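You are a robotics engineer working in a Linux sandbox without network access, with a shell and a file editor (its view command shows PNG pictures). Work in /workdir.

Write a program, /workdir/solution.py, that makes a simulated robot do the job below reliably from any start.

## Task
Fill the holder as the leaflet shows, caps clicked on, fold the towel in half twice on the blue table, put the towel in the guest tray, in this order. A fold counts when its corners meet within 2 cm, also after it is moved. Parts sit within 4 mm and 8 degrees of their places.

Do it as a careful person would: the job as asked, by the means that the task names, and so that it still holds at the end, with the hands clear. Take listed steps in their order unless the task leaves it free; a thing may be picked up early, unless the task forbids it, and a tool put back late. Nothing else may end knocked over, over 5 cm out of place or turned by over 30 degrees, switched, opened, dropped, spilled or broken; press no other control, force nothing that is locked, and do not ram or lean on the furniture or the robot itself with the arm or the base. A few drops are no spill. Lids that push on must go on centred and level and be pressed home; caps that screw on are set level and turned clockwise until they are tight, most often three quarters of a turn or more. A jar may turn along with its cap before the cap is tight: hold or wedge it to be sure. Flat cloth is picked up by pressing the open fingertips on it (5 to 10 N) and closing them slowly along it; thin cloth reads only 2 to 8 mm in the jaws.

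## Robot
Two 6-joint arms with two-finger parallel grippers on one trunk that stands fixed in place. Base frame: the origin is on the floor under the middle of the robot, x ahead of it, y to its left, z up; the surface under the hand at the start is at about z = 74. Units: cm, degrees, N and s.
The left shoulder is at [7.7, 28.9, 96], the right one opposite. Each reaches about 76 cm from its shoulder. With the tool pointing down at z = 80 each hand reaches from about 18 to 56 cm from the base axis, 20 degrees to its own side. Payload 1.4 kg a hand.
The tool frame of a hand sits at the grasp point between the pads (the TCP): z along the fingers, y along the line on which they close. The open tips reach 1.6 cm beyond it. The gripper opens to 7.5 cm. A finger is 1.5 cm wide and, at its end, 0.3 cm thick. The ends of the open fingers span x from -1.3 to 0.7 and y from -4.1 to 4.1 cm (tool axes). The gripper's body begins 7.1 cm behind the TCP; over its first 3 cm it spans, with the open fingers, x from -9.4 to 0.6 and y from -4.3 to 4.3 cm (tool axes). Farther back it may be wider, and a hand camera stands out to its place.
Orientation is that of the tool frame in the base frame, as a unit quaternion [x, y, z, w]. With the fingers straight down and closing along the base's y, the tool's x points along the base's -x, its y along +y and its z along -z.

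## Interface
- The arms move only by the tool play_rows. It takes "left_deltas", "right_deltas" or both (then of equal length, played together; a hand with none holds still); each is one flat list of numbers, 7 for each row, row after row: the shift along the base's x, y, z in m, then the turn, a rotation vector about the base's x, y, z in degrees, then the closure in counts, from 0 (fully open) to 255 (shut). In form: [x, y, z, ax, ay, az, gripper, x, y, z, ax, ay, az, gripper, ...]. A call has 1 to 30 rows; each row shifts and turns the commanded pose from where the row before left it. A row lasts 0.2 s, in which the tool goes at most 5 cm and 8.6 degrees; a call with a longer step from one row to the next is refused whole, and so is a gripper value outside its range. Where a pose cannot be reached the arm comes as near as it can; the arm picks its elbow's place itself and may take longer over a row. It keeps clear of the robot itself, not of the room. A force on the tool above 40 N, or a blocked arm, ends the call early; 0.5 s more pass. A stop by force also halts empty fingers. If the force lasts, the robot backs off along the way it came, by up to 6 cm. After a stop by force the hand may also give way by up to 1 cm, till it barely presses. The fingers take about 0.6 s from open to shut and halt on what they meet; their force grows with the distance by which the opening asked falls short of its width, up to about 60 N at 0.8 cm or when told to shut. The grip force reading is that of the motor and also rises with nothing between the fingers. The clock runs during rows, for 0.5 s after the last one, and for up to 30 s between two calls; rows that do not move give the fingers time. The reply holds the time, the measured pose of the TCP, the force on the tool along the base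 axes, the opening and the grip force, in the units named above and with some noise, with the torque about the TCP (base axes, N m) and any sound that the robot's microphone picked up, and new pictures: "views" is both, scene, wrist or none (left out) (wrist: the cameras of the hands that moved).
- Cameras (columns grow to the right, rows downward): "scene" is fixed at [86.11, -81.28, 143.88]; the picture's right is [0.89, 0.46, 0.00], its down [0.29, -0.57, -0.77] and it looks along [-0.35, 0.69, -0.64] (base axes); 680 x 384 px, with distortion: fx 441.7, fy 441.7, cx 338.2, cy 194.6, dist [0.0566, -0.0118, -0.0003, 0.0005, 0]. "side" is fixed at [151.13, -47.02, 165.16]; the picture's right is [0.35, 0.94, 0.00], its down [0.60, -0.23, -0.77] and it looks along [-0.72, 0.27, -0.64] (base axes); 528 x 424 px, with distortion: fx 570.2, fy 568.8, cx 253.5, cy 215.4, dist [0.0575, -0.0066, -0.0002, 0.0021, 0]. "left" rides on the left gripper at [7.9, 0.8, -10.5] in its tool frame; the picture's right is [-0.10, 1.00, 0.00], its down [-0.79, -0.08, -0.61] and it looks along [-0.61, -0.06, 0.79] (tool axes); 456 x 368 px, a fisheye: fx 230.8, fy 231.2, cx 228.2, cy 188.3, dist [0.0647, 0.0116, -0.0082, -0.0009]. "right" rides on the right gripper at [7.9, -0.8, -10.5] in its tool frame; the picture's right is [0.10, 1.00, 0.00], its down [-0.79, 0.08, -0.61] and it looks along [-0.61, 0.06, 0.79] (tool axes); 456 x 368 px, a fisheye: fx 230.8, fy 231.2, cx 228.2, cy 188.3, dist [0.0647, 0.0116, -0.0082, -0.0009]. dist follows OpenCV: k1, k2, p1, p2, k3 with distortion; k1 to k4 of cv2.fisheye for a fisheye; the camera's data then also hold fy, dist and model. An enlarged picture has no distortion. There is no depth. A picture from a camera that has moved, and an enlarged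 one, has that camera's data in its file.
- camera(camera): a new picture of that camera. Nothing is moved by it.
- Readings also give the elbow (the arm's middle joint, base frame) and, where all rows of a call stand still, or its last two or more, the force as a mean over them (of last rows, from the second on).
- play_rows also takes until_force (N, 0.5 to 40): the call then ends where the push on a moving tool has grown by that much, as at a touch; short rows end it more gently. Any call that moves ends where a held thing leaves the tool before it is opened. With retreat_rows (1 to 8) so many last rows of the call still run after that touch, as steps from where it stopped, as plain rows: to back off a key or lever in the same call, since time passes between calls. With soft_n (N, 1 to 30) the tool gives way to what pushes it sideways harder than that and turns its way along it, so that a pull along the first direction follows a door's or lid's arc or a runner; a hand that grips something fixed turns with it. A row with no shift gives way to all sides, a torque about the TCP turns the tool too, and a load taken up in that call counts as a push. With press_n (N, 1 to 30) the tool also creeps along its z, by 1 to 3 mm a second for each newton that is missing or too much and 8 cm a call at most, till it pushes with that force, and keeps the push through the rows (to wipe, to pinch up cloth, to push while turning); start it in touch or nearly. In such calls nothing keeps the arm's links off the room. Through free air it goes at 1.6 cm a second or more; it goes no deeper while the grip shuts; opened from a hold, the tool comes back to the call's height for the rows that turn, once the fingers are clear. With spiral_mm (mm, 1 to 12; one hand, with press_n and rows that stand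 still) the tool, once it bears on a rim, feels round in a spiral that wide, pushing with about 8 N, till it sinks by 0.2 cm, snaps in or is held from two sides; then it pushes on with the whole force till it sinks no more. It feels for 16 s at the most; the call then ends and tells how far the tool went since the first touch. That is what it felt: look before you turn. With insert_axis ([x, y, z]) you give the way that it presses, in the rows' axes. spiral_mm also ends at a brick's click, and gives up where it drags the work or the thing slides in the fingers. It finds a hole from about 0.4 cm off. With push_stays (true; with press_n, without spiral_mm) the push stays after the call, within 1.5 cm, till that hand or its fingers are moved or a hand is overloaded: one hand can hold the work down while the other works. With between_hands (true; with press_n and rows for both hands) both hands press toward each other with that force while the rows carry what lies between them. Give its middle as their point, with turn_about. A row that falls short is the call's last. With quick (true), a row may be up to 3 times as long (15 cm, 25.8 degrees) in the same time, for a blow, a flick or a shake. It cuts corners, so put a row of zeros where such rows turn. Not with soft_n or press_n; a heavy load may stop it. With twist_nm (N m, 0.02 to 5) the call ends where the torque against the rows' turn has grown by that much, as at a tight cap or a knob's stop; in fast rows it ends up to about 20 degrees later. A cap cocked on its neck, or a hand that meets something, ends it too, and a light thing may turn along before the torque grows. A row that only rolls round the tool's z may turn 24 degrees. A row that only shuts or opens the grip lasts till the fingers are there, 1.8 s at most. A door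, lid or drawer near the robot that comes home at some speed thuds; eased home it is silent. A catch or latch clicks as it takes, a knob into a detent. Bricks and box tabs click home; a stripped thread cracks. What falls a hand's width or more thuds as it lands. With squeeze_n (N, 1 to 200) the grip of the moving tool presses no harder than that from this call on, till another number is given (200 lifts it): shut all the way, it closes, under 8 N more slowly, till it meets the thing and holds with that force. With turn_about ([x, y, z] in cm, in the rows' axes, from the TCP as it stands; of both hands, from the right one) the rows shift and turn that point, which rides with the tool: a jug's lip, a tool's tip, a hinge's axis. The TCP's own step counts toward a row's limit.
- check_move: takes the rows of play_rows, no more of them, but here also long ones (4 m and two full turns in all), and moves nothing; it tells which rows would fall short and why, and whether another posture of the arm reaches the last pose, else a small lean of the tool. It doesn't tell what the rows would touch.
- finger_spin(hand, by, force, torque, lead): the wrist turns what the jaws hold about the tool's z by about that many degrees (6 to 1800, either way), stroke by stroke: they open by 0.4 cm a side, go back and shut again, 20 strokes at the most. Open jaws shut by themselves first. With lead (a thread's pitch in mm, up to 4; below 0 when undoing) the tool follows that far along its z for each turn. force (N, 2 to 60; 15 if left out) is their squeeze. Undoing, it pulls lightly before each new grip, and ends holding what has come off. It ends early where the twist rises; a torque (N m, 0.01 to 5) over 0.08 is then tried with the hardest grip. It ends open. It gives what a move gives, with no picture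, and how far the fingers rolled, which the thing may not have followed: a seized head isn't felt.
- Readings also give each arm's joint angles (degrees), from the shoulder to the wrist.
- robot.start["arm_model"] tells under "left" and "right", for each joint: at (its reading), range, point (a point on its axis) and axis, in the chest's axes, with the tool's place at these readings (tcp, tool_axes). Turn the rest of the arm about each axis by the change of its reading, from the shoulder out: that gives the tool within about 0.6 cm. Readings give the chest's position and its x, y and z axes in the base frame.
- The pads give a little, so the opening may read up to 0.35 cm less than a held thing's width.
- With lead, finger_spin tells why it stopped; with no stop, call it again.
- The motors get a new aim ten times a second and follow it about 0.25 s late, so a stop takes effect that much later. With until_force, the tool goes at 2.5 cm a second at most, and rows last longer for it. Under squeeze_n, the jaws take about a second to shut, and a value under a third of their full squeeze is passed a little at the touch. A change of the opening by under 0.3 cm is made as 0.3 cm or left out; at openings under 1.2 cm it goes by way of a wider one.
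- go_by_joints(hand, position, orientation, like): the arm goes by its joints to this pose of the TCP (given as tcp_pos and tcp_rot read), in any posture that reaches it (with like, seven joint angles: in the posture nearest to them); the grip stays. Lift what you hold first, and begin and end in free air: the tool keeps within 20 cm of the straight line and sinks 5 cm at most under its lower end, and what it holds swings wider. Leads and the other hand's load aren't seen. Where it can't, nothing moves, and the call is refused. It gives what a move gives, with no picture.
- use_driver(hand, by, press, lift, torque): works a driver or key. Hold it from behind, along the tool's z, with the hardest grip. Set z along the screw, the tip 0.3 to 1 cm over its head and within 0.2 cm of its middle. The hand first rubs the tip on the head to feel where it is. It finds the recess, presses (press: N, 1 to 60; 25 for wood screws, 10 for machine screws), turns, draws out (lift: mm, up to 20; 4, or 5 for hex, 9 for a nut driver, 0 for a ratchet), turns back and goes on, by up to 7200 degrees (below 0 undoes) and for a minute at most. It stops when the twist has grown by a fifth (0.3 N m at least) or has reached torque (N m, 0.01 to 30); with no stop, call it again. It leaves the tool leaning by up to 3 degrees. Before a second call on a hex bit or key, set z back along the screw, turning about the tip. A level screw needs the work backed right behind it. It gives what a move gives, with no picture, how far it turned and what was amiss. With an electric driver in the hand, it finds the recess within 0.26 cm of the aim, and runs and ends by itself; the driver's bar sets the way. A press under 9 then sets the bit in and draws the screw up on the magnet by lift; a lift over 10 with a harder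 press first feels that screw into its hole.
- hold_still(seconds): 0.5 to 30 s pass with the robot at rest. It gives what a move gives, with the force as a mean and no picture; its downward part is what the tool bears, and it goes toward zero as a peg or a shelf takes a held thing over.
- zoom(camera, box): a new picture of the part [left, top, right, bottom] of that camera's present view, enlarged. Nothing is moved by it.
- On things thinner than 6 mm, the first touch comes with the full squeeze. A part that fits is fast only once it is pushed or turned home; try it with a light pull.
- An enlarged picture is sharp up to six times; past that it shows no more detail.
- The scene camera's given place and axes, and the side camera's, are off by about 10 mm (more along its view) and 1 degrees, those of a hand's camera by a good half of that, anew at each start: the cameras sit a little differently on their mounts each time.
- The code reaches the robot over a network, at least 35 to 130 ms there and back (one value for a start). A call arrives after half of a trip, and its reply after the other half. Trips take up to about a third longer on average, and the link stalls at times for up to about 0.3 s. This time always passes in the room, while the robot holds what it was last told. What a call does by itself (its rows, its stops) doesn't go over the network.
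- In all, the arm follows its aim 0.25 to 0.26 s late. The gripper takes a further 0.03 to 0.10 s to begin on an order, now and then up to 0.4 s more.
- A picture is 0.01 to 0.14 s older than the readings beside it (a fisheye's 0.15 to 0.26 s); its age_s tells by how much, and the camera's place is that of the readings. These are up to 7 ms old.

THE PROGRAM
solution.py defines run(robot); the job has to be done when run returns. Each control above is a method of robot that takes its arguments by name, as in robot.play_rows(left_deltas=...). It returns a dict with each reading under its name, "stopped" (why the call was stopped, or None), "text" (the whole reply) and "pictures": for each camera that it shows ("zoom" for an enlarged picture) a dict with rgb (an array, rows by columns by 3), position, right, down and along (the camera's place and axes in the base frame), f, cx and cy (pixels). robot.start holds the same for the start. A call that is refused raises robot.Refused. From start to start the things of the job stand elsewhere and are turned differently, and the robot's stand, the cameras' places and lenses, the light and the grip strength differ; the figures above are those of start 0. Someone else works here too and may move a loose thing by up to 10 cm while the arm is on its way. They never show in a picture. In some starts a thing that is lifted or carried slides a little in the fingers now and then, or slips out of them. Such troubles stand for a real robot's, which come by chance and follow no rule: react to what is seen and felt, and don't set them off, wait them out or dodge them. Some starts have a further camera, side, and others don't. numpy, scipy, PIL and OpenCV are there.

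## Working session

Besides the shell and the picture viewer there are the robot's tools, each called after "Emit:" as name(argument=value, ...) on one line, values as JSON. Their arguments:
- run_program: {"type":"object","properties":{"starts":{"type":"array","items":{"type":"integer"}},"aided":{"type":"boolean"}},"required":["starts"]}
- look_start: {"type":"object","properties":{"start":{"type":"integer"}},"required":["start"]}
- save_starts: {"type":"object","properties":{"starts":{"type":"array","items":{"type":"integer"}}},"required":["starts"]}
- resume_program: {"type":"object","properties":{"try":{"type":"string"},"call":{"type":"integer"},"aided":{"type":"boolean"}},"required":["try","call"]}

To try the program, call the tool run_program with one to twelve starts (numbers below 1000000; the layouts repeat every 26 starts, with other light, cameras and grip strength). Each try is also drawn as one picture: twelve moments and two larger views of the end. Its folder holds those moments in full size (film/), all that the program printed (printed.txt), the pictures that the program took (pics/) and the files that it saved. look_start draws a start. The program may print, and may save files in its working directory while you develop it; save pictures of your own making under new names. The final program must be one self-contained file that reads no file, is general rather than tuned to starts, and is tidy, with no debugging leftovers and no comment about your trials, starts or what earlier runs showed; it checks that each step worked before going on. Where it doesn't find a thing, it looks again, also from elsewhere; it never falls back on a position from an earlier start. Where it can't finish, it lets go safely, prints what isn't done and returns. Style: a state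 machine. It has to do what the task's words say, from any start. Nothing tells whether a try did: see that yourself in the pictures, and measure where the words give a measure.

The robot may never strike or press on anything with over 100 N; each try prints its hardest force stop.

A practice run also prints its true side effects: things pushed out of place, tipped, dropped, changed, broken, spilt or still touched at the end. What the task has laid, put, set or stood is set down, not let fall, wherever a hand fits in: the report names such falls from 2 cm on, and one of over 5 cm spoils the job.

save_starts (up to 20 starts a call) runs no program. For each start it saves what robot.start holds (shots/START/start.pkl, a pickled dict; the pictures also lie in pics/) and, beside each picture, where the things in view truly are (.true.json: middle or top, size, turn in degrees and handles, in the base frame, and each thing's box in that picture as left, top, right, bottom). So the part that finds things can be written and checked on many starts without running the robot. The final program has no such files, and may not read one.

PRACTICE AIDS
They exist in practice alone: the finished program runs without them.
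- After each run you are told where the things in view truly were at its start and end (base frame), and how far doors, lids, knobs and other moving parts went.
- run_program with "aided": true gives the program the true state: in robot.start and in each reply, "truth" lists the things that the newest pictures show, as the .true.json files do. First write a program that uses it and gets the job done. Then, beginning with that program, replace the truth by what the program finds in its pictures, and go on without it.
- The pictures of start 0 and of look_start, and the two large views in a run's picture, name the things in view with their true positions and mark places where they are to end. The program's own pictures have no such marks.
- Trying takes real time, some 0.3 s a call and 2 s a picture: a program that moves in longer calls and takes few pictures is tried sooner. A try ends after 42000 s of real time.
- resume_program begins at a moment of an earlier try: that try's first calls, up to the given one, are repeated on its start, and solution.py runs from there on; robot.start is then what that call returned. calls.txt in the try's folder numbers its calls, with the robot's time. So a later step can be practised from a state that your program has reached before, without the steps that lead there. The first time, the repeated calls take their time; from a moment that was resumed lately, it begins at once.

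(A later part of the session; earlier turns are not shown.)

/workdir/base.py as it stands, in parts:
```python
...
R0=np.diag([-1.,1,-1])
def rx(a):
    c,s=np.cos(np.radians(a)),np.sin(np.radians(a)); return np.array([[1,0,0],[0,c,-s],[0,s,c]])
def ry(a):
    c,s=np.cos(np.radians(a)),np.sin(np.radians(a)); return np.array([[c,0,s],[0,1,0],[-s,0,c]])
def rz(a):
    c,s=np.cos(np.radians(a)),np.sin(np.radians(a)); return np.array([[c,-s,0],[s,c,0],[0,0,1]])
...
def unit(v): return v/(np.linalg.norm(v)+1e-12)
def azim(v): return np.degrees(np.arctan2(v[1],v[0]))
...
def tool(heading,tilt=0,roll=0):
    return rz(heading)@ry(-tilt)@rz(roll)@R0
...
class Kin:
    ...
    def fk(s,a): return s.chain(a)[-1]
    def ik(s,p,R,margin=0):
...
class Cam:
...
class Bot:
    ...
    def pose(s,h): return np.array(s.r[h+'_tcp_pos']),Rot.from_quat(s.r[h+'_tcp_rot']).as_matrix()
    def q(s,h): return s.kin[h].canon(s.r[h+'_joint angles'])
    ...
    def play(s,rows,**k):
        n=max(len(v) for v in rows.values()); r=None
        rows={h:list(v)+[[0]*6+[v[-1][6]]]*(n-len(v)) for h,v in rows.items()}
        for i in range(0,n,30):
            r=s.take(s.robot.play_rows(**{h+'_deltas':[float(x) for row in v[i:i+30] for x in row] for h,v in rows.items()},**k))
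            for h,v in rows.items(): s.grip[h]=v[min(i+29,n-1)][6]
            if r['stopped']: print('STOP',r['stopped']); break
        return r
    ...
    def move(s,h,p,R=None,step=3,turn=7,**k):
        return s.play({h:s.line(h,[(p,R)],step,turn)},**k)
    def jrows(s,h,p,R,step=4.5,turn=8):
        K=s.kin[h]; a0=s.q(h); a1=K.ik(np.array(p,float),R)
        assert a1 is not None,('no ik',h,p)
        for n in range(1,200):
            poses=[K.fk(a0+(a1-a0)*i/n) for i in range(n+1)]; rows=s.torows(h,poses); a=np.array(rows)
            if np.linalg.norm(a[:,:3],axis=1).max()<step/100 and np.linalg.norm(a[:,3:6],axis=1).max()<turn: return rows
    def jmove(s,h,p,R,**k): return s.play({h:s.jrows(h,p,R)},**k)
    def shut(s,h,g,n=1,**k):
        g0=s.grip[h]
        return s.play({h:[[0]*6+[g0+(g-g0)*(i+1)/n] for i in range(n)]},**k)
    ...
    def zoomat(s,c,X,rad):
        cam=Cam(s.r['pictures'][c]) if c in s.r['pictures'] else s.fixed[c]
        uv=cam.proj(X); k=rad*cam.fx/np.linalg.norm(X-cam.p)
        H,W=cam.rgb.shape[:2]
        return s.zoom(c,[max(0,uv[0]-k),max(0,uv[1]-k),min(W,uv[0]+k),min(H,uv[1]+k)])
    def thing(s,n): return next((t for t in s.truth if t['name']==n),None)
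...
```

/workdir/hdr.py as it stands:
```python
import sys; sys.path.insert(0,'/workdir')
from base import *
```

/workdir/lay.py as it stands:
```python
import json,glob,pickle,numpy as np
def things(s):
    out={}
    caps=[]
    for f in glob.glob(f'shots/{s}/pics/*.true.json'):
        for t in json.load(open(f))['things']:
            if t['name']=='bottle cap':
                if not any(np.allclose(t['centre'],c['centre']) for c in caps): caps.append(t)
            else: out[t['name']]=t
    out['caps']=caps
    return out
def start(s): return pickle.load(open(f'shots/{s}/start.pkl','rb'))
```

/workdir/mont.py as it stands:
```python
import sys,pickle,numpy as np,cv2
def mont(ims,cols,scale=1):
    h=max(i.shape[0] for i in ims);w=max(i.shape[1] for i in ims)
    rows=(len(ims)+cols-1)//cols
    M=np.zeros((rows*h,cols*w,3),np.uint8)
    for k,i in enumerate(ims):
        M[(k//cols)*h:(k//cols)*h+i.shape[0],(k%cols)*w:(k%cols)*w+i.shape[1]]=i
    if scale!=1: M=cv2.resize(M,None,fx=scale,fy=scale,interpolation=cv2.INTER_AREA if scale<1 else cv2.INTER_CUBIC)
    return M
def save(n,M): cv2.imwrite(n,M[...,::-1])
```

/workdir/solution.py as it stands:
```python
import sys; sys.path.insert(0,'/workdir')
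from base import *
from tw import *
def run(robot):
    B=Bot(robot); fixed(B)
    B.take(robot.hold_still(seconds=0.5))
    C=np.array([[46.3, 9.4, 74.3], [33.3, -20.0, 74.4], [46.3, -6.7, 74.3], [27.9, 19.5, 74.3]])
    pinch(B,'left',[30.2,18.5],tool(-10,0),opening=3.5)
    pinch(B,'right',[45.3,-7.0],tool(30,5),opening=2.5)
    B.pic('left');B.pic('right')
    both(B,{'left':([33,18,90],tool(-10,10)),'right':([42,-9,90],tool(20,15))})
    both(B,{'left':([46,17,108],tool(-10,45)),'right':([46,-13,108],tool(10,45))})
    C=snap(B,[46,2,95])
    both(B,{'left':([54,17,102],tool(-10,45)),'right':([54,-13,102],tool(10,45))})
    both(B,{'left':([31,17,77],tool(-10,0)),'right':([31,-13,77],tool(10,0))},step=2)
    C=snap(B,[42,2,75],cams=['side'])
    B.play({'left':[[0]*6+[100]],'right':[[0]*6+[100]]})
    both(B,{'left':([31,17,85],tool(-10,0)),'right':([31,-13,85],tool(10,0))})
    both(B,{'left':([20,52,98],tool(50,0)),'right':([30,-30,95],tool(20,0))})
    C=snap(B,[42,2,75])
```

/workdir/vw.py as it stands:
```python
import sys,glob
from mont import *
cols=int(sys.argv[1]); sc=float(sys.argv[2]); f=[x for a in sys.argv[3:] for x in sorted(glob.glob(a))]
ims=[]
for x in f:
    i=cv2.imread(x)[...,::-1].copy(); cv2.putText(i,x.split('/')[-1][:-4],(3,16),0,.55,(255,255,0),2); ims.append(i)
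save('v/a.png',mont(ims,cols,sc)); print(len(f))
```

Emit:
resume_program(try="007_start9", call=34, aided=true)

```text
start 9: the program ran to its end; ended at 88 s after 29 calls; force stops 0; side effects: none; picture: runs/008_start9/film.png
truly, at the start (base frame, cm): mini shampoo bottle middle [52.2, 16.8, 77.6], turned 161.0 degrees; mini hair oil bottle middle [68.2, 28.1, 77.6], turned -171.0 degrees; mini body wash bottle middle [55.9, 23.9, 77.6], turned -159.0 degrees; mini lotion bottle middle [36.8, 41.5, 77.6], turned -45.0 degrees; talc shaker middle [66.5, 39.8, 77.3], turned 69.0 degrees; bottle cap middle [40.2, 27.5, 74.8], turned 140.0 degrees; bottle cap middle [46.8, 25.1, 74.8], turned 162.0 degrees; bottle cap middle [35.2, 32.8, 74.8], turned -22.0 degrees; bottle cap middle [50.5, 37.2, 74.8], turned -179.0 degrees; towel middle [44.9, -0.2, 76.2], its own corners [[40.5, 7.6, 74.3], [42.4, -5.3, 74.3], [42.3, -8.3, 78.3], [47.5, 12.1, 74.4]], 23% lying open; blue table top [64.0, 3.0, 74.0], turned -90.0 degrees; tray top [49.3, -31.7, 74.5], turned -68.0 degrees; guest tray middle [49.3, -31.7, 75.4], turned -68.0 degrees; bottle holder middle [62.5, 3.0, 75.2], turned -90.0 degrees
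truly, at the end (base frame, cm): mini shampoo bottle middle [52.2, 16.8, 77.6], turned 161.0 degrees; mini hair oil bottle middle [68.2, 28.1, 77.6], turned -171.0 degrees; mini body wash bottle middle [55.9, 23.9, 77.6], turned -159.0 degrees; mini lotion bottle middle [36.8, 41.5, 77.6], turned -45.0 degrees; talc shaker middle [66.5, 39.8, 77.3], turned 69.0 degrees; bottle cap middle [40.2, 27.5, 74.8], turned 140.0 degrees; bottle cap middle [46.5, 25.4, 74.8], turned 154.0 degrees; bottle cap middle [35.2, 32.8, 74.8], turned -22.0 degrees; bottle cap middle [50.5, 37.2, 74.8], turned -179.0 degrees; towel middle [44.1, 16.1, 76.3], its own corners [[50.7, 20.0, 74.7], [43.5, 6.7, 74.7], [52.2, 14.2, 74.3], [34.6, 21.9, 74.3]], 29% lying open; blue table top [64.0, 3.0, 74.0], turned -90.0 degrees; tray top [49.3, -31.7, 74.5], turned -68.0 degrees; guest tray middle [49.3, -31.7, 75.4], turned -68.0 degrees
STOP stopped in row 2 (left hand): the force on the tool changed by as much as was asked; the commanded pose now lies on the row's line, as far along as the tool got
touch left t 59.6 [30.05 18.37 76.55] q [-24.  28.  34. -61.  -0.  13.] F [-0.1, -0.1, 1.2] gap 3.53 0.2
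shut left t 62.6 [30.06 18.21 76.17] q [-24.  29.  34. -62.  -0.  14.] F [-0.9, 0.0, 6.0] gap 0.45 57.1
STOP stopped in row 2 (right hand): the force on the tool changed by as much as was asked; the commanded pose now lies on the row's line, as far along as the tool got
touch right t 69.4 [45.45 -6.98 76.22] q [ 30.  58. -23. -40.  -0.  -0.] F [1.4, 1.1, -0.3] gap 2.48 0.1
shut right t 72.4 [45.48 -6.83 75.94] q [ 30.  59. -24. -40.   0.  -0.] F [-0.8, 0.2, 6.3] gap 0.0 43.9
STOP stopped in row 4 (right hand): the held thing left the tool; the commanded pose is now the measured one
snap 0 t 76.2 real 230 [[49.7, 17.9, 89.9], [44.1, 6.5, 74.7], [50.9, 13.8, 77.5], [46.1, 19.3, 101.4]] 108.4 0.17
snap 1 t 82.1 real 259 [[50.5, 20.0, 74.7], [43.5, 6.7, 74.7], [52.2, 14.2, 74.3], [34.3, 21.7, 74.3]] 81.8 0.28
snap 2 t 87.6 real 271 [[50.7, 20.0, 74.7], [43.5, 6.7, 74.7], [52.2, 14.2, 74.3], [34.6, 21.9, 74.3]] 81.9 0.29
```

```bash
cd /workdir; d=$(ls -d runs/* | tail -1); python3 vw.py 3 0.9 "$d/o*.png" "$d/pics/*[1-9]_left.png" "$d/pics/*[1-9]_right.png"
```

```text
7
```

View /workdir/v/a.png

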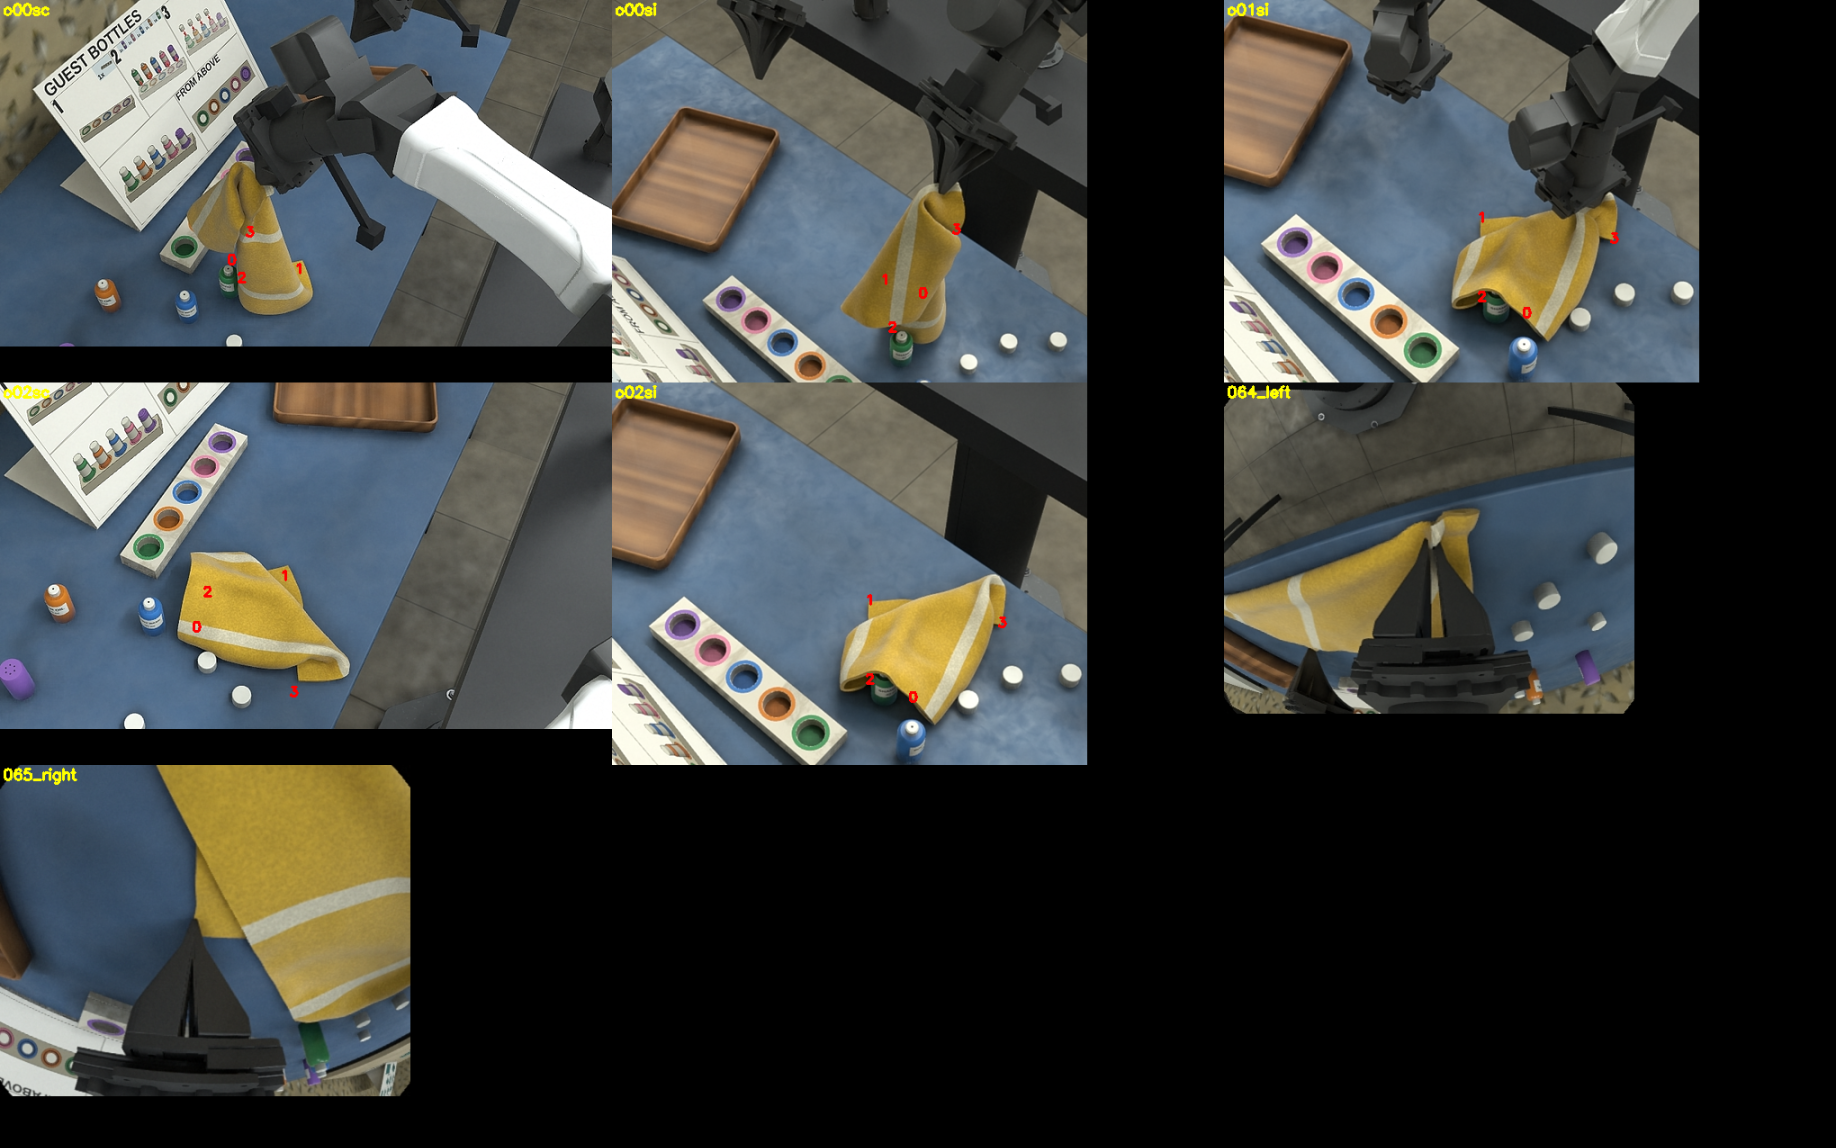

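```bash
cd /workdir
cat hdr.py - > solution.py <<'E'
def run(robot):
    B=Bot(robot); rng=np.random.default_rng(1); log=[]
    tb=B.thing('blue table'); a=tb['yaw']; u=rz(a)[:,0]; v=rz(a)[:,1]; c=np.array(tb['top'])
    def pts(p,R): return np.array([p+R@x for x in ([0,0,1.6],[7.9,0,-10.5],[-9.4,4.3,-7],[-9.4,-4.3,-7],[0,4.3,-7],[0,-4.3,-7],[-12,0,-18])])
    def ok(p,R):
        P=pts(p,R)
        return P[:,2].min()>84 and (((P-c)@v)-(P[:,2]-80)*0.4).max()<0 and not np.any((P[:,0]<17)&(P[:,2]<97))
    def rec(h,r):
        d={k:x for k,x in r.items() if k not in('text',)}; d['hand']=h; log.append(d)
    B.play({'right':B.jrows('right',[28,-52,100],tool(-45,5))})
    for h in('left','right'):
        K=B.kin[h]; n=0
        while n<(22 if h=='left' else 14):
            aim=c-v*rng.uniform(5,22)+u*rng.uniform(-32,5 if h=='left' else 15)
            z=rng.uniform(86,102); hd=azim(aim-K.base)
            R=rz(hd)@ry(-rng.uniform(-10,50))@rx(rng.normal()*15)@rz(rng.uniform(-100,100)*(rng.random()<.6))@R0
            d=R@unit(np.array([-.3,0,1])); 
            if d[2]>-.3: continue
            cam=aim-d*(z+8-74)/-d[2]; p=cam-R@[7.9,0,-10.5]
            a1=K.ik(p,R,3); a0=B.q(h)
            if a1 is None or not all(ok(*K.fk(a0+(a1-a0)*t)) for t in np.linspace(.1,1,10)): continue
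            n+=1
            B.jmove(h,p,R); r=B.play({h:[[0]*7]},views='wrist'); rec(h,r)
        if h=='left':
            for g in (0,85,170,255):
                B.shut(h,g); r=B.play({h:[[0]*6+[g]]},views='wrist'); rec(h,r)
            B.shut(h,0)
            p,R=B.pose(h); B.jmove(h,[32,15,100],tool(-30,10)); B.jmove(h,[25,55,100],tool(50,5))
            B.jmove('right',[32,-15,100],tool(30,10))
    pickle.dump(log,open('log.pkl','wb'))
E
```

```text
(no output)
```

Emit:
run_program(starts=[1,18,0,6], aided=true)

```text
start 1: the program ran to its end; ended at 132 s after 85 calls; force stops 0; side effects: none; picture: runs/009_start1/film.png
truly, at the start (base frame, cm): mini shampoo bottle middle [39.1, 24.1, 77.6], turned 162.0 degrees; mini hair oil bottle middle [45.8, 20.2, 77.6], turned -49.0 degrees; mini body wash bottle middle [63.1, 29.2, 77.6], turned 98.0 degrees; mini lotion bottle middle [47.6, 12.4, 77.6], turned -126.0 degrees; talc shaker middle [62.0, 17.7, 77.3], turned 94.0 degrees; bottle cap middle [56.7, 24.6, 74.8], turned -175.0 degrees; bottle cap middle [47.8, 29.5, 74.8], turned -65.0 degrees; bottle cap middle [49.9, 39.3, 74.8], turned -116.0 degrees; bottle cap middle [41.1, 12.0, 74.8], turned -56.0 degrees; towel middle [38.3, -8.0, 76.2], its own corners [[33.3, 1.0, 74.3], [35.7, -12.7, 74.3], [36.0, -19.7, 76.2], [40.3, 4.4, 74.3]], 25% lying open; blue table top [59.0, -2.0, 74.0], turned -90.0 degrees; tray top [43.5, -34.5, 74.5], turned -79.0 degrees; bottle holder middle [57.5, -2.0, 75.2], turned -90.0 degrees; guest tray middle [43.5, -34.5, 75.4], turned -79.0 degrees
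truly, at the end (base frame, cm): mini shampoo bottle middle [39.1, 24.1, 77.6], turned 162.0 degrees; mini hair oil bottle middle [45.8, 20.2, 77.6], turned -49.0 degrees; mini body wash bottle middle [63.1, 29.2, 77.6], turned 98.0 degrees; mini lotion bottle middle [47.6, 12.4, 77.6], turned -126.0 degrees; talc shaker middle [62.0, 17.7, 77.3], turned 94.0 degrees; bottle cap middle [56.7, 24.6, 74.8], turned -175.0 degrees; bottle cap middle [47.8, 29.5, 74.8], turned -65.0 degrees; bottle cap middle [49.9, 39.3, 74.8], turned -116.0 degrees; bottle cap middle [41.1, 12.0, 74.8], turned -56.0 degrees; towel middle [38.3, -8.0, 76.2], its own corners [[33.3, 1.0, 74.3], [35.7, -12.7, 74.3], [36.0, -19.7, 76.2], [40.3, 4.4, 74.3]], 25% lying open; blue table top [59.0, -2.0, 74.0], turned -90.0 degrees; tray top [43.5, -34.5, 74.5], turned -79.0 degrees; bottle holder middle [57.5, -2.0, 75.2], turned -90.0 degrees; leaflet middle [81.0, -0.1, 87.3], turned -83.0 degrees

start 18: the program ran to its end; ended at 132 s after 85 calls; force stops 0; side effects: none; picture: runs/009_start18/film.png
truly, at the start (base frame, cm): mini shampoo bottle middle [40.0, 35.9, 77.6], turned -53.0 degrees; mini hair oil bottle middle [18.2, 33.6, 77.6], turned 150.0 degrees; mini body wash bottle middle [32.5, 33.8, 77.6], turned -35.0 degrees; mini lotion bottle middle [32.7, 43.8, 77.6], turned 28.0 degrees; talc shaker middle [23.7, 18.9, 77.3], turned 108.0 degrees; bottle cap middle [54.5, 48.9, 74.8], turned -144.0 degrees; bottle cap middle [35.9, 27.9, 74.8], turned -83.0 degrees; bottle cap middle [43.9, 27.7, 74.8], turned 75.0 degrees; bottle cap middle [29.4, 20.6, 74.8], turned -170.0 degrees; towel middle [34.2, -0.6, 76.3], its own corners [[34.0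, 9.2, 74.3], [30.2, -4.1, 74.3], [30.7, -13.4, 77.0], [42.0, 9.0, 74.3]], 22% lying open; blue table top [49.0, 8.0, 74.0], turned -90.0 degrees; tray top [36.7, -27.9, 74.5], turned -117.0 degrees; guest tray middle [36.7, -27.9, 75.4], turned -117.0 degrees; bottle holder middle [47.5, 8.0, 75.2], turned -90.0 degrees
truly, at the end (base frame, cm): mini shampoo bottle middle [40.0, 35.9, 77.6], turned -53.0 degrees; mini hair oil bottle middle [18.2, 33.6, 77.6], turned 150.0 degrees; mini body wash bottle middle [32.5, 33.8, 77.6], turned -35.0 degrees; mini lotion bottle middle [32.7, 43.8, 77.6], turned 28.0 degrees; talc shaker middle [23.7, 18.9, 77.3], turned 108.0 degrees; bottle cap middle [54.5, 48.9, 74.8], turned -144.0 degrees; bottle cap middle [35.9, 27.9, 74.8], turned -83.0 degrees; bottle cap middle [43.9, 27.7, 74.8], turned 75.0 degrees; bottle cap middle [29.4, 20.6, 74.8], turned -170.0 degrees; towel middle [34.2, -0.6, 76.3], its own corners [[34.0, 9.2, 74.3], [30.2, -4.1, 74.3], [30.7, -13.4, 77.0], [42.0, 9.0, 74.3]], 22% lying open; blue table top [49.0, 8.0, 74.0], turned -90.0 degrees; tray top [36.7, -27.9, 74.5], turned -117.0 degrees; guest tray middle [36.7, -27.9, 75.4], turned -117.0 degrees; bottle holder middle [47.5, 8.0, 75.2], turned -90.0 degrees

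start 0: the program ran to its end; ended at 126 s after 85 calls; force stops 0; side effects: none; picture: runs/009_start0/film.png
truly, at the start (base frame, cm): mini shampoo bottle middle [22.2, 4.5, 77.6], turned -44.0 degrees; mini hair oil bottle middle [37.7, 16.0, 77.6], turned 0.0 degrees; mini body wash bottle middle [39.8, 27.1, 77.6], turned 13.0 degrees; mini lotion bottle middle [32.6, -6.4, 77.6], turned -63.0 degrees; talc shaker middle [45.0, 12.4, 77.3], turned -27.0 degrees; bottle cap middle [21.5, 10.8, 74.8], turned -145.0 degrees; bottle cap middle [32.0, 6.0, 74.8], turned -31.0 degrees; bottle cap middle [32.2, 20.5, 74.8], turned -26.0 degrees; bottle cap middle [46.5, 3.4, 74.8], turned 89.0 degrees; towel middle [53.1, -16.4, 76.1], its own corners [[44.6, -13.7, 74.3], [55.3, -21.4, 74.3], [56.1, -24.1, 77.1], [46.2, -5.3, 74.3]], 24% lying open; blue table top [64.3, 4.9, 74.0], turned -45.0 degrees; tray top [75.0, -30.8, 74.5], turned -31.0 degrees; bottle holder middle [63.3, 3.9, 75.2], turned -45.0 degrees
truly, at the end (base frame, cm): mini shampoo bottle middle [22.2, 4.5, 77.6], turned -44.0 degrees; mini hair oil bottle middle [37.7, 16.0, 77.6], turned 0.0 degrees; mini body wash bottle middle [39.8, 27.1, 77.6], turned 13.0 degrees; mini lotion bottle middle [32.6, -6.4, 77.6], turned -63.0 degrees; talc shaker middle [45.0, 12.4, 77.3], turned -27.0 degrees; bottle cap middle [21.5, 10.8, 74.8], turned -145.0 degrees; bottle cap middle [32.0, 6.0, 74.8], turned -31.0 degrees; bottle cap middle [32.2, 20.5, 74.8], turned -26.0 degrees; bottle cap middle [46.5, 3.4, 74.8], turned 89.0 degrees; towel middle [53.1, -16.4, 76.1], its own corners [[44.6, -13.7, 74.3], [55.3, -21.4, 74.3], [56.1, -24.1, 77.1], [46.2, -5.3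, 74.3]], 24% lying open; blue table top [64.3, 4.9, 74.0], turned -45.0 degrees; tray top [75.0, -30.8, 74.5], turned -31.0 degrees; bottle holder middle [63.3, 3.9, 75.2], turned -45.0 degrees

start 6: the program ran to its end; ended at 133 s after 85 calls; force stops 0; side effects: none; picture: runs/009_start6/film.png
truly, at the start (base frame, cm): mini shampoo bottle middle [47.7, 12.6, 77.6], turned 77.0 degrees; mini hair oil bottle middle [50.3, -3.4, 77.6], turned 110.0 degrees; mini body wash bottle middle [56.1, 30.5, 77.6], turned 128.0 degrees; mini lotion bottle middle [55.2, 11.6, 77.6], turned -19.0 degrees; talc shaker middle [28.8, 6.5, 77.3], turned 2.0 degrees; bottle cap middle [58.2, 5.9, 74.8], turned -74.0 degrees; bottle cap middle [32.8, -2.3, 74.8], turned -29.0 degrees; bottle cap middle [36.0, 9.8, 74.8], turned -11.0 degrees; bottle cap middle [42.2, 20.2, 74.8], turned 7.0 degrees; towel middle [44.4, -16.5, 76.4], its own corners [[41.8, -7.2, 74.3], [39.3, -19.4, 74.3], [37.8, -23.8, 77.9], [48.5, -4.7, 74.3]], 24% lying open; blue table top [59.0, -12.0, 74.0], turned -90.0 degrees; tray top [49.1, -52.2, 74.5], turned -106.0 degrees; bottle holder middle [57.5, -12.0, 75.2], turned -90.0 degrees
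truly, at the end (base frame, cm): mini shampoo bottle middle [47.7, 12.6, 77.6], turned 77.0 degrees; mini hair oil bottle middle [50.3, -3.4, 77.6], turned 110.0 degrees; mini body wash bottle middle [56.1, 30.5, 77.6], turned 128.0 degrees; mini lotion bottle middle [55.2, 11.6, 77.6], turned -19.0 degrees; talc shaker middle [28.8, 6.5, 77.3], turned 2.0 degrees; bottle cap middle [58.2, 5.9, 74.8], turned -74.0 degrees; bottle cap middle [32.8, -2.3, 74.8], turned -29.0 degrees; bottle cap middle [36.0, 9.8, 74.8], turned -11.0 degrees; bottle cap middle [42.2, 20.2, 74.8], turned 7.0 degrees; towel middle [44.4, -16.5, 76.4], its own corners [[41.8, -7.2, 74.3], [39.3, -19.4, 74.3], [37.8, -23.8, 77.9], [48.5, -4.7, 74.3]], 24% lying open; blue table top [59.0, -12.0, 74.0], turned -90.0 degrees; tray top [49.1, -52.2, 74.5], turned -106.0 degrees
```

```bash
cd /workdir; ls runs; d=$(ls -d runs/*start1 | tail -1); python3 vw.py 6 0.7 "$d/pics/0[0-4]*_left.png"
```

```text
003_start0
004_start0
005_start9
006_start9
007_start9
008_start9
009_start0
009_start1
009_start18
009_start6
20
```

View /workdir/v/a.png

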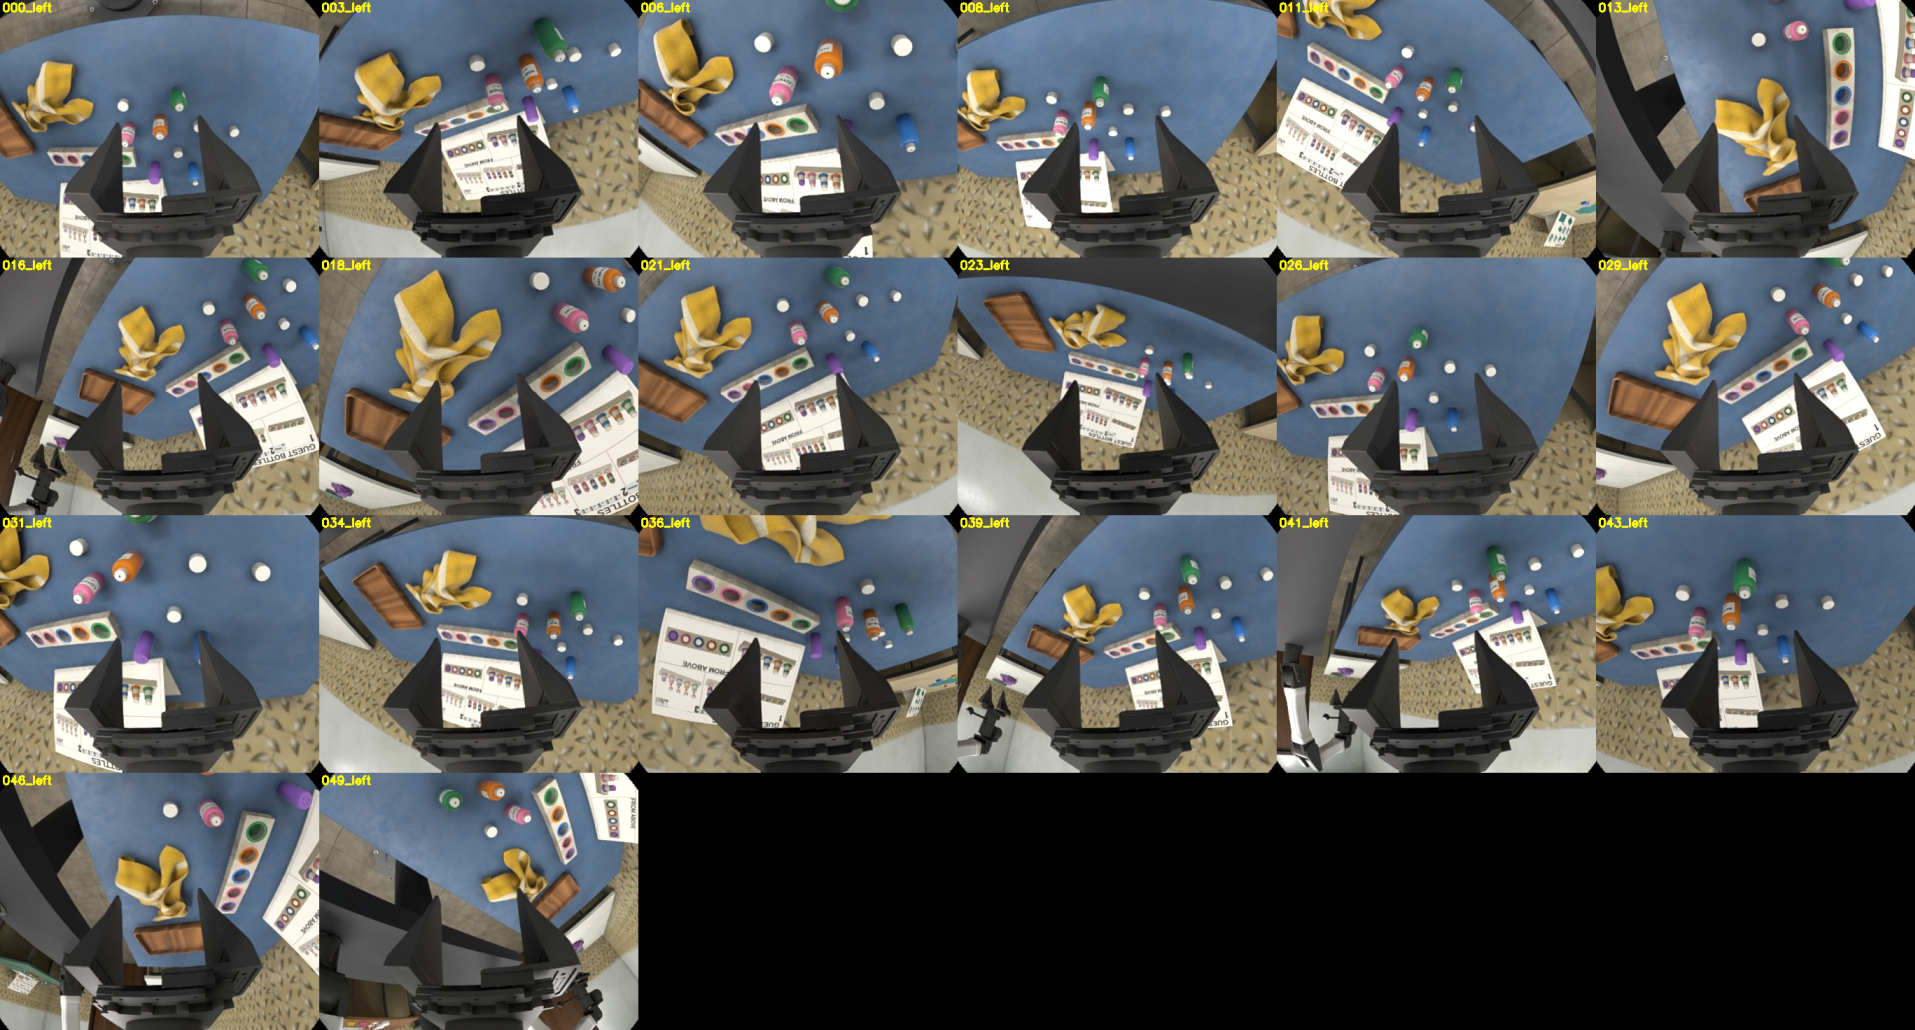

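```bash
cd /workdir
cat hdr.py - > solution.py <<'E'
def run(robot):
    B=Bot(robot); log={}
    def Z(name,h,X,rad):
        B.play({h:[[0]*6+[B.grip[h]]]},views='wrist'); c=Cam(B.r['pictures'][h]); log[name+'_w']=dict(B.r)
        B.zoomat(h,np.array(X,float),rad); log[name]=dict(B.r)
    h='left'
    B.jmove(h,[30,20,100],tool(-20,10))
    B.jmove(h,[48,10,88],tool(-25,10)); Z('holder',h,[47.5,8,76.4],9)
    B.jmove(h,[40,19,92],tool(-20,0,80)); Z('holder2',h,[47.5,14,76.4],6)
    B.jmove(h,[40,25,95],tool(0,20));
    B.jmove(h,[46,46,90],tool(20,30));B.jmove(h,[50,47.5,79],tool(20,40)); Z('cap',h,[54.5,48.9,74.8],2.5)
    B.jmove(h,[46,46,92],tool(20,30))
    B.jmove(h,[40,35.9,91],tool(10,50)); B.move(h,[39,35.7,86],tool(10,45)); Z('bottle',h,[40,35.9,78],5)
    B.move(h,[39,35.7,95],tool(10,45))
    B.jmove(h,[34,5,100],tool(-50,15))
    B.jmove('right',[30,-20,100],tool(60,30))
    B.jmove('right',[34,-8,104],tool(70,50))
    p,R=B.pose(h); Z('finger','right',p-[0,0,-4],9)
    B.jmove(h,[34,5,100],tool(-50,15,-80))
    p,R=B.pose(h); Z('finger2','right',p-[0,0,-4],9)
    B.shut(h,255);Z('finger3','right',p-[0,0,-4],9)
    pickle.dump(log,open('log.pkl','wb'))
E
```

```text
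(no output)
```

Emit:
run_program(starts=[18])

```text
start 18: the program ran to its end; ended at 34 s after 29 calls; force stops 0; side effects: none; picture: runs/010_start18/film.png
truly, at the start (base frame, cm): mini shampoo bottle middle [40.0, 35.9, 77.6], turned -53.0 degrees; mini hair oil bottle middle [18.2, 33.6, 77.6], turned 150.0 degrees; mini body wash bottle middle [32.5, 33.8, 77.6], turned -35.0 degrees; mini lotion bottle middle [32.7, 43.8, 77.6], turned 28.0 degrees; talc shaker middle [23.7, 18.9, 77.3], turned 108.0 degrees; bottle cap middle [54.5, 48.9, 74.8], turned -144.0 degrees; bottle cap middle [35.9, 27.9, 74.8], turned -83.0 degrees; bottle cap middle [43.9, 27.7, 74.8], turned 75.0 degrees; bottle cap middle [29.4, 20.6, 74.8], turned -170.0 degrees; towel middle [34.2, -0.6, 76.3], its own corners [[34.0, 9.2, 74.3], [30.2, -4.1, 74.3], [30.7, -13.4, 77.0], [42.0, 9.0, 74.3]], 22% lying open; blue table top [49.0, 8.0, 74.0], turned -90.0 degrees; tray top [36.7, -27.9, 74.5], turned -117.0 degrees; guest tray middle [36.7, -27.9, 75.4], turned -117.0 degrees; bottle holder middle [47.5, 8.0, 75.2], turned -90.0 degrees
truly, at the end (base frame, cm): mini shampoo bottle middle [40.0, 35.9, 77.6], turned -53.0 degrees; mini hair oil bottle middle [18.2, 33.6, 77.6], turned 150.0 degrees; mini body wash bottle middle [32.5, 33.8, 77.6], turned -35.0 degrees; mini lotion bottle middle [32.7, 43.8, 77.6], turned 28.0 degrees; talc shaker middle [23.7, 18.9, 77.3], turned 108.0 degrees; bottle cap middle [54.5, 48.9, 74.8], turned -144.0 degrees; bottle cap middle [35.9, 27.9, 74.8], turned -83.0 degrees; bottle cap middle [43.9, 27.7, 74.8], turned 75.0 degrees; bottle cap middle [29.4, 20.6, 74.8], turned -170.0 degrees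; towel middle [34.2, -0.6, 76.3], its own corners [[34.0, 9.2, 74.3], [30.2, -4.1, 74.3], [30.7, -13.4, 77.0], [42.0, 9.0, 74.3]], 22% lying open; blue table top [49.0, 8.0, 74.0], turned -90.0 degrees; tray top [36.7, -27.9, 74.5], turned -117.0 degrees; bottle holder middle [47.5, 8.0, 75.2], turned -90.0 degrees; guest tray middle [36.7, -27.9, 75.4], turned -117.0 degrees; leaflet middle [68.3, 17.6, 87.3], turned -81.0 degrees
```

```bash
cd /workdir; d=$(ls -d runs/* | tail -1); python3 vw.py 4 1 "$d/pics/*zoom.png"
```

```text
7
```

View /workdir/v/a.png

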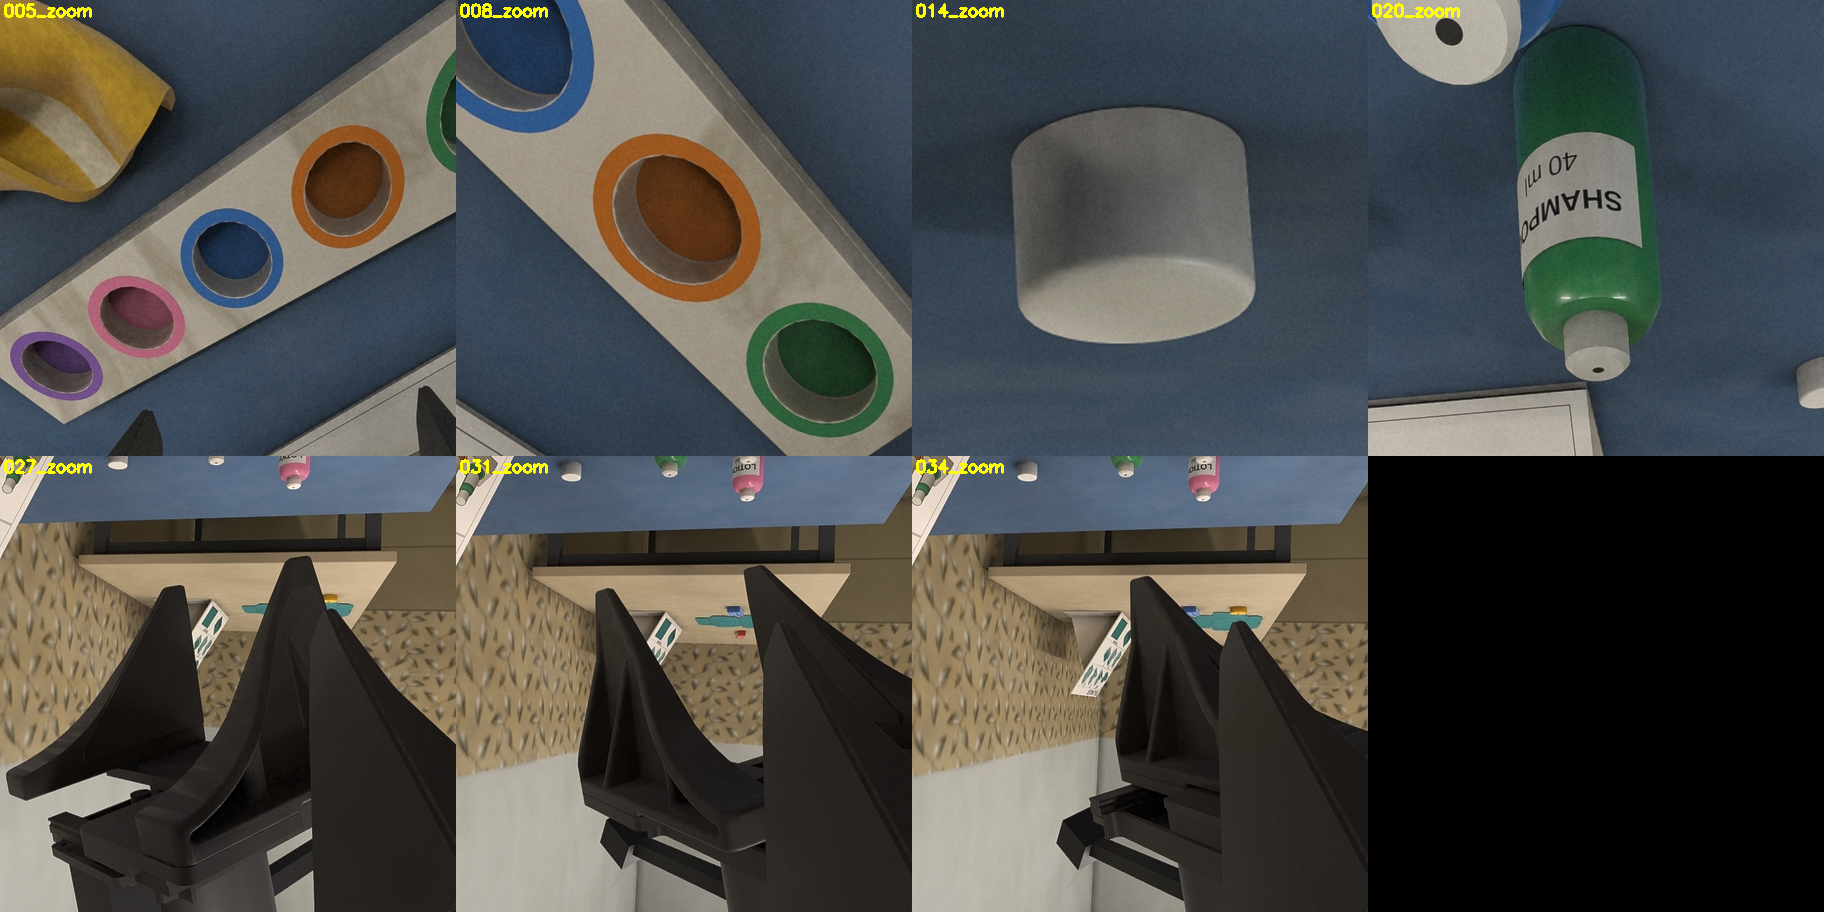

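```bash
cd /workdir; cat > colstat.py <<'E'
from base import *
from lay import *
from mont import *
import colorsys
names={'mini shampoo bottle':(0,200,0),'mini hair oil bottle':(255,140,0),'mini body wash bottle':(0,100,255),'mini lotion bottle':(255,120,180),'talc shaker':(170,60,255),'bottle cap':(255,255,255),'towel':(255,230,0)}
M=np.zeros((900,900,3),np.uint8); M2=M.copy()
tabs=[]
for s in range(26):
    d=start(s)
    for k,p in d['pictures'].items():
        cam=Cam(p); T=json.load(open(f'shots/{s}/pics/000_{k}.true.json'))['things']
        im=cv2.GaussianBlur(p['rgb'],(0,0),.6).astype(np.float32)+4
        L=np.log(im); ch=np.stack([L[...,0]-L[...,1],L[...,2]-L[...,1]],-1)
        m=(ch[...,1]-ch[...,0]>.3)&(ch[...,1]>.05)&(im[...,2]>40)
        if m.mean()<.03: print('no table',s,k); continue
        t=np.median(ch[m],0); tabs.append((*t,np.median(im[...,2][m]),np.std(ch[m],0)[0]))
        sh=t-np.array([-.40,.29])
        for th in T:
            if th['name'] in names and 'box' in th:
                x0,y0,x1,y1=th['box']; w=x1-x0;h=y1-y0
                c=ch[max(0,y0+h//4):y1-h//4,max(0,x0+w//4):x1-w//4].reshape(-1,2)
                if len(c)>60: c=c[np.random.choice(len(c),60)]
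                for A,cc in((M,c),(M2,c-sh)):
                    q=np.clip((cc*230+450).astype(int),0,899); A[q[:,1],q[:,0]]=names[th['name']]
        c=ch[m][::400]
        for A,cc in((M,c),(M2,c-sh)):
            q=np.clip((cc*230+450).astype(int),0,899); A[q[:,1],q[:,0]]=(0,255,255)
tabs=np.array(tabs); print(np.percentile(tabs,[0,5,50,95,100],axis=0))
for A in(M,M2):
    for v in np.arange(-1.5,1.6,.5):
        cv2.putText(A,str(v),(int(v*230+450),890),0,.4,(200,200,200));cv2.putText(A,str(v),(2,int(v*230+450)),0,.4,(200,200,200))
save('v/a.png',mont([M,M2],2))
E
python3 colstat.py
```

```text
no table 11 scene
[[ -0.32   0.12  78.     0.02]
 [ -0.26   0.14  86.1    0.02]
 [ -0.21   0.18 107.     0.04]
 [ -0.16   0.24 136.     0.05]
 [ -0.14   0.26 152.     0.07]]
```

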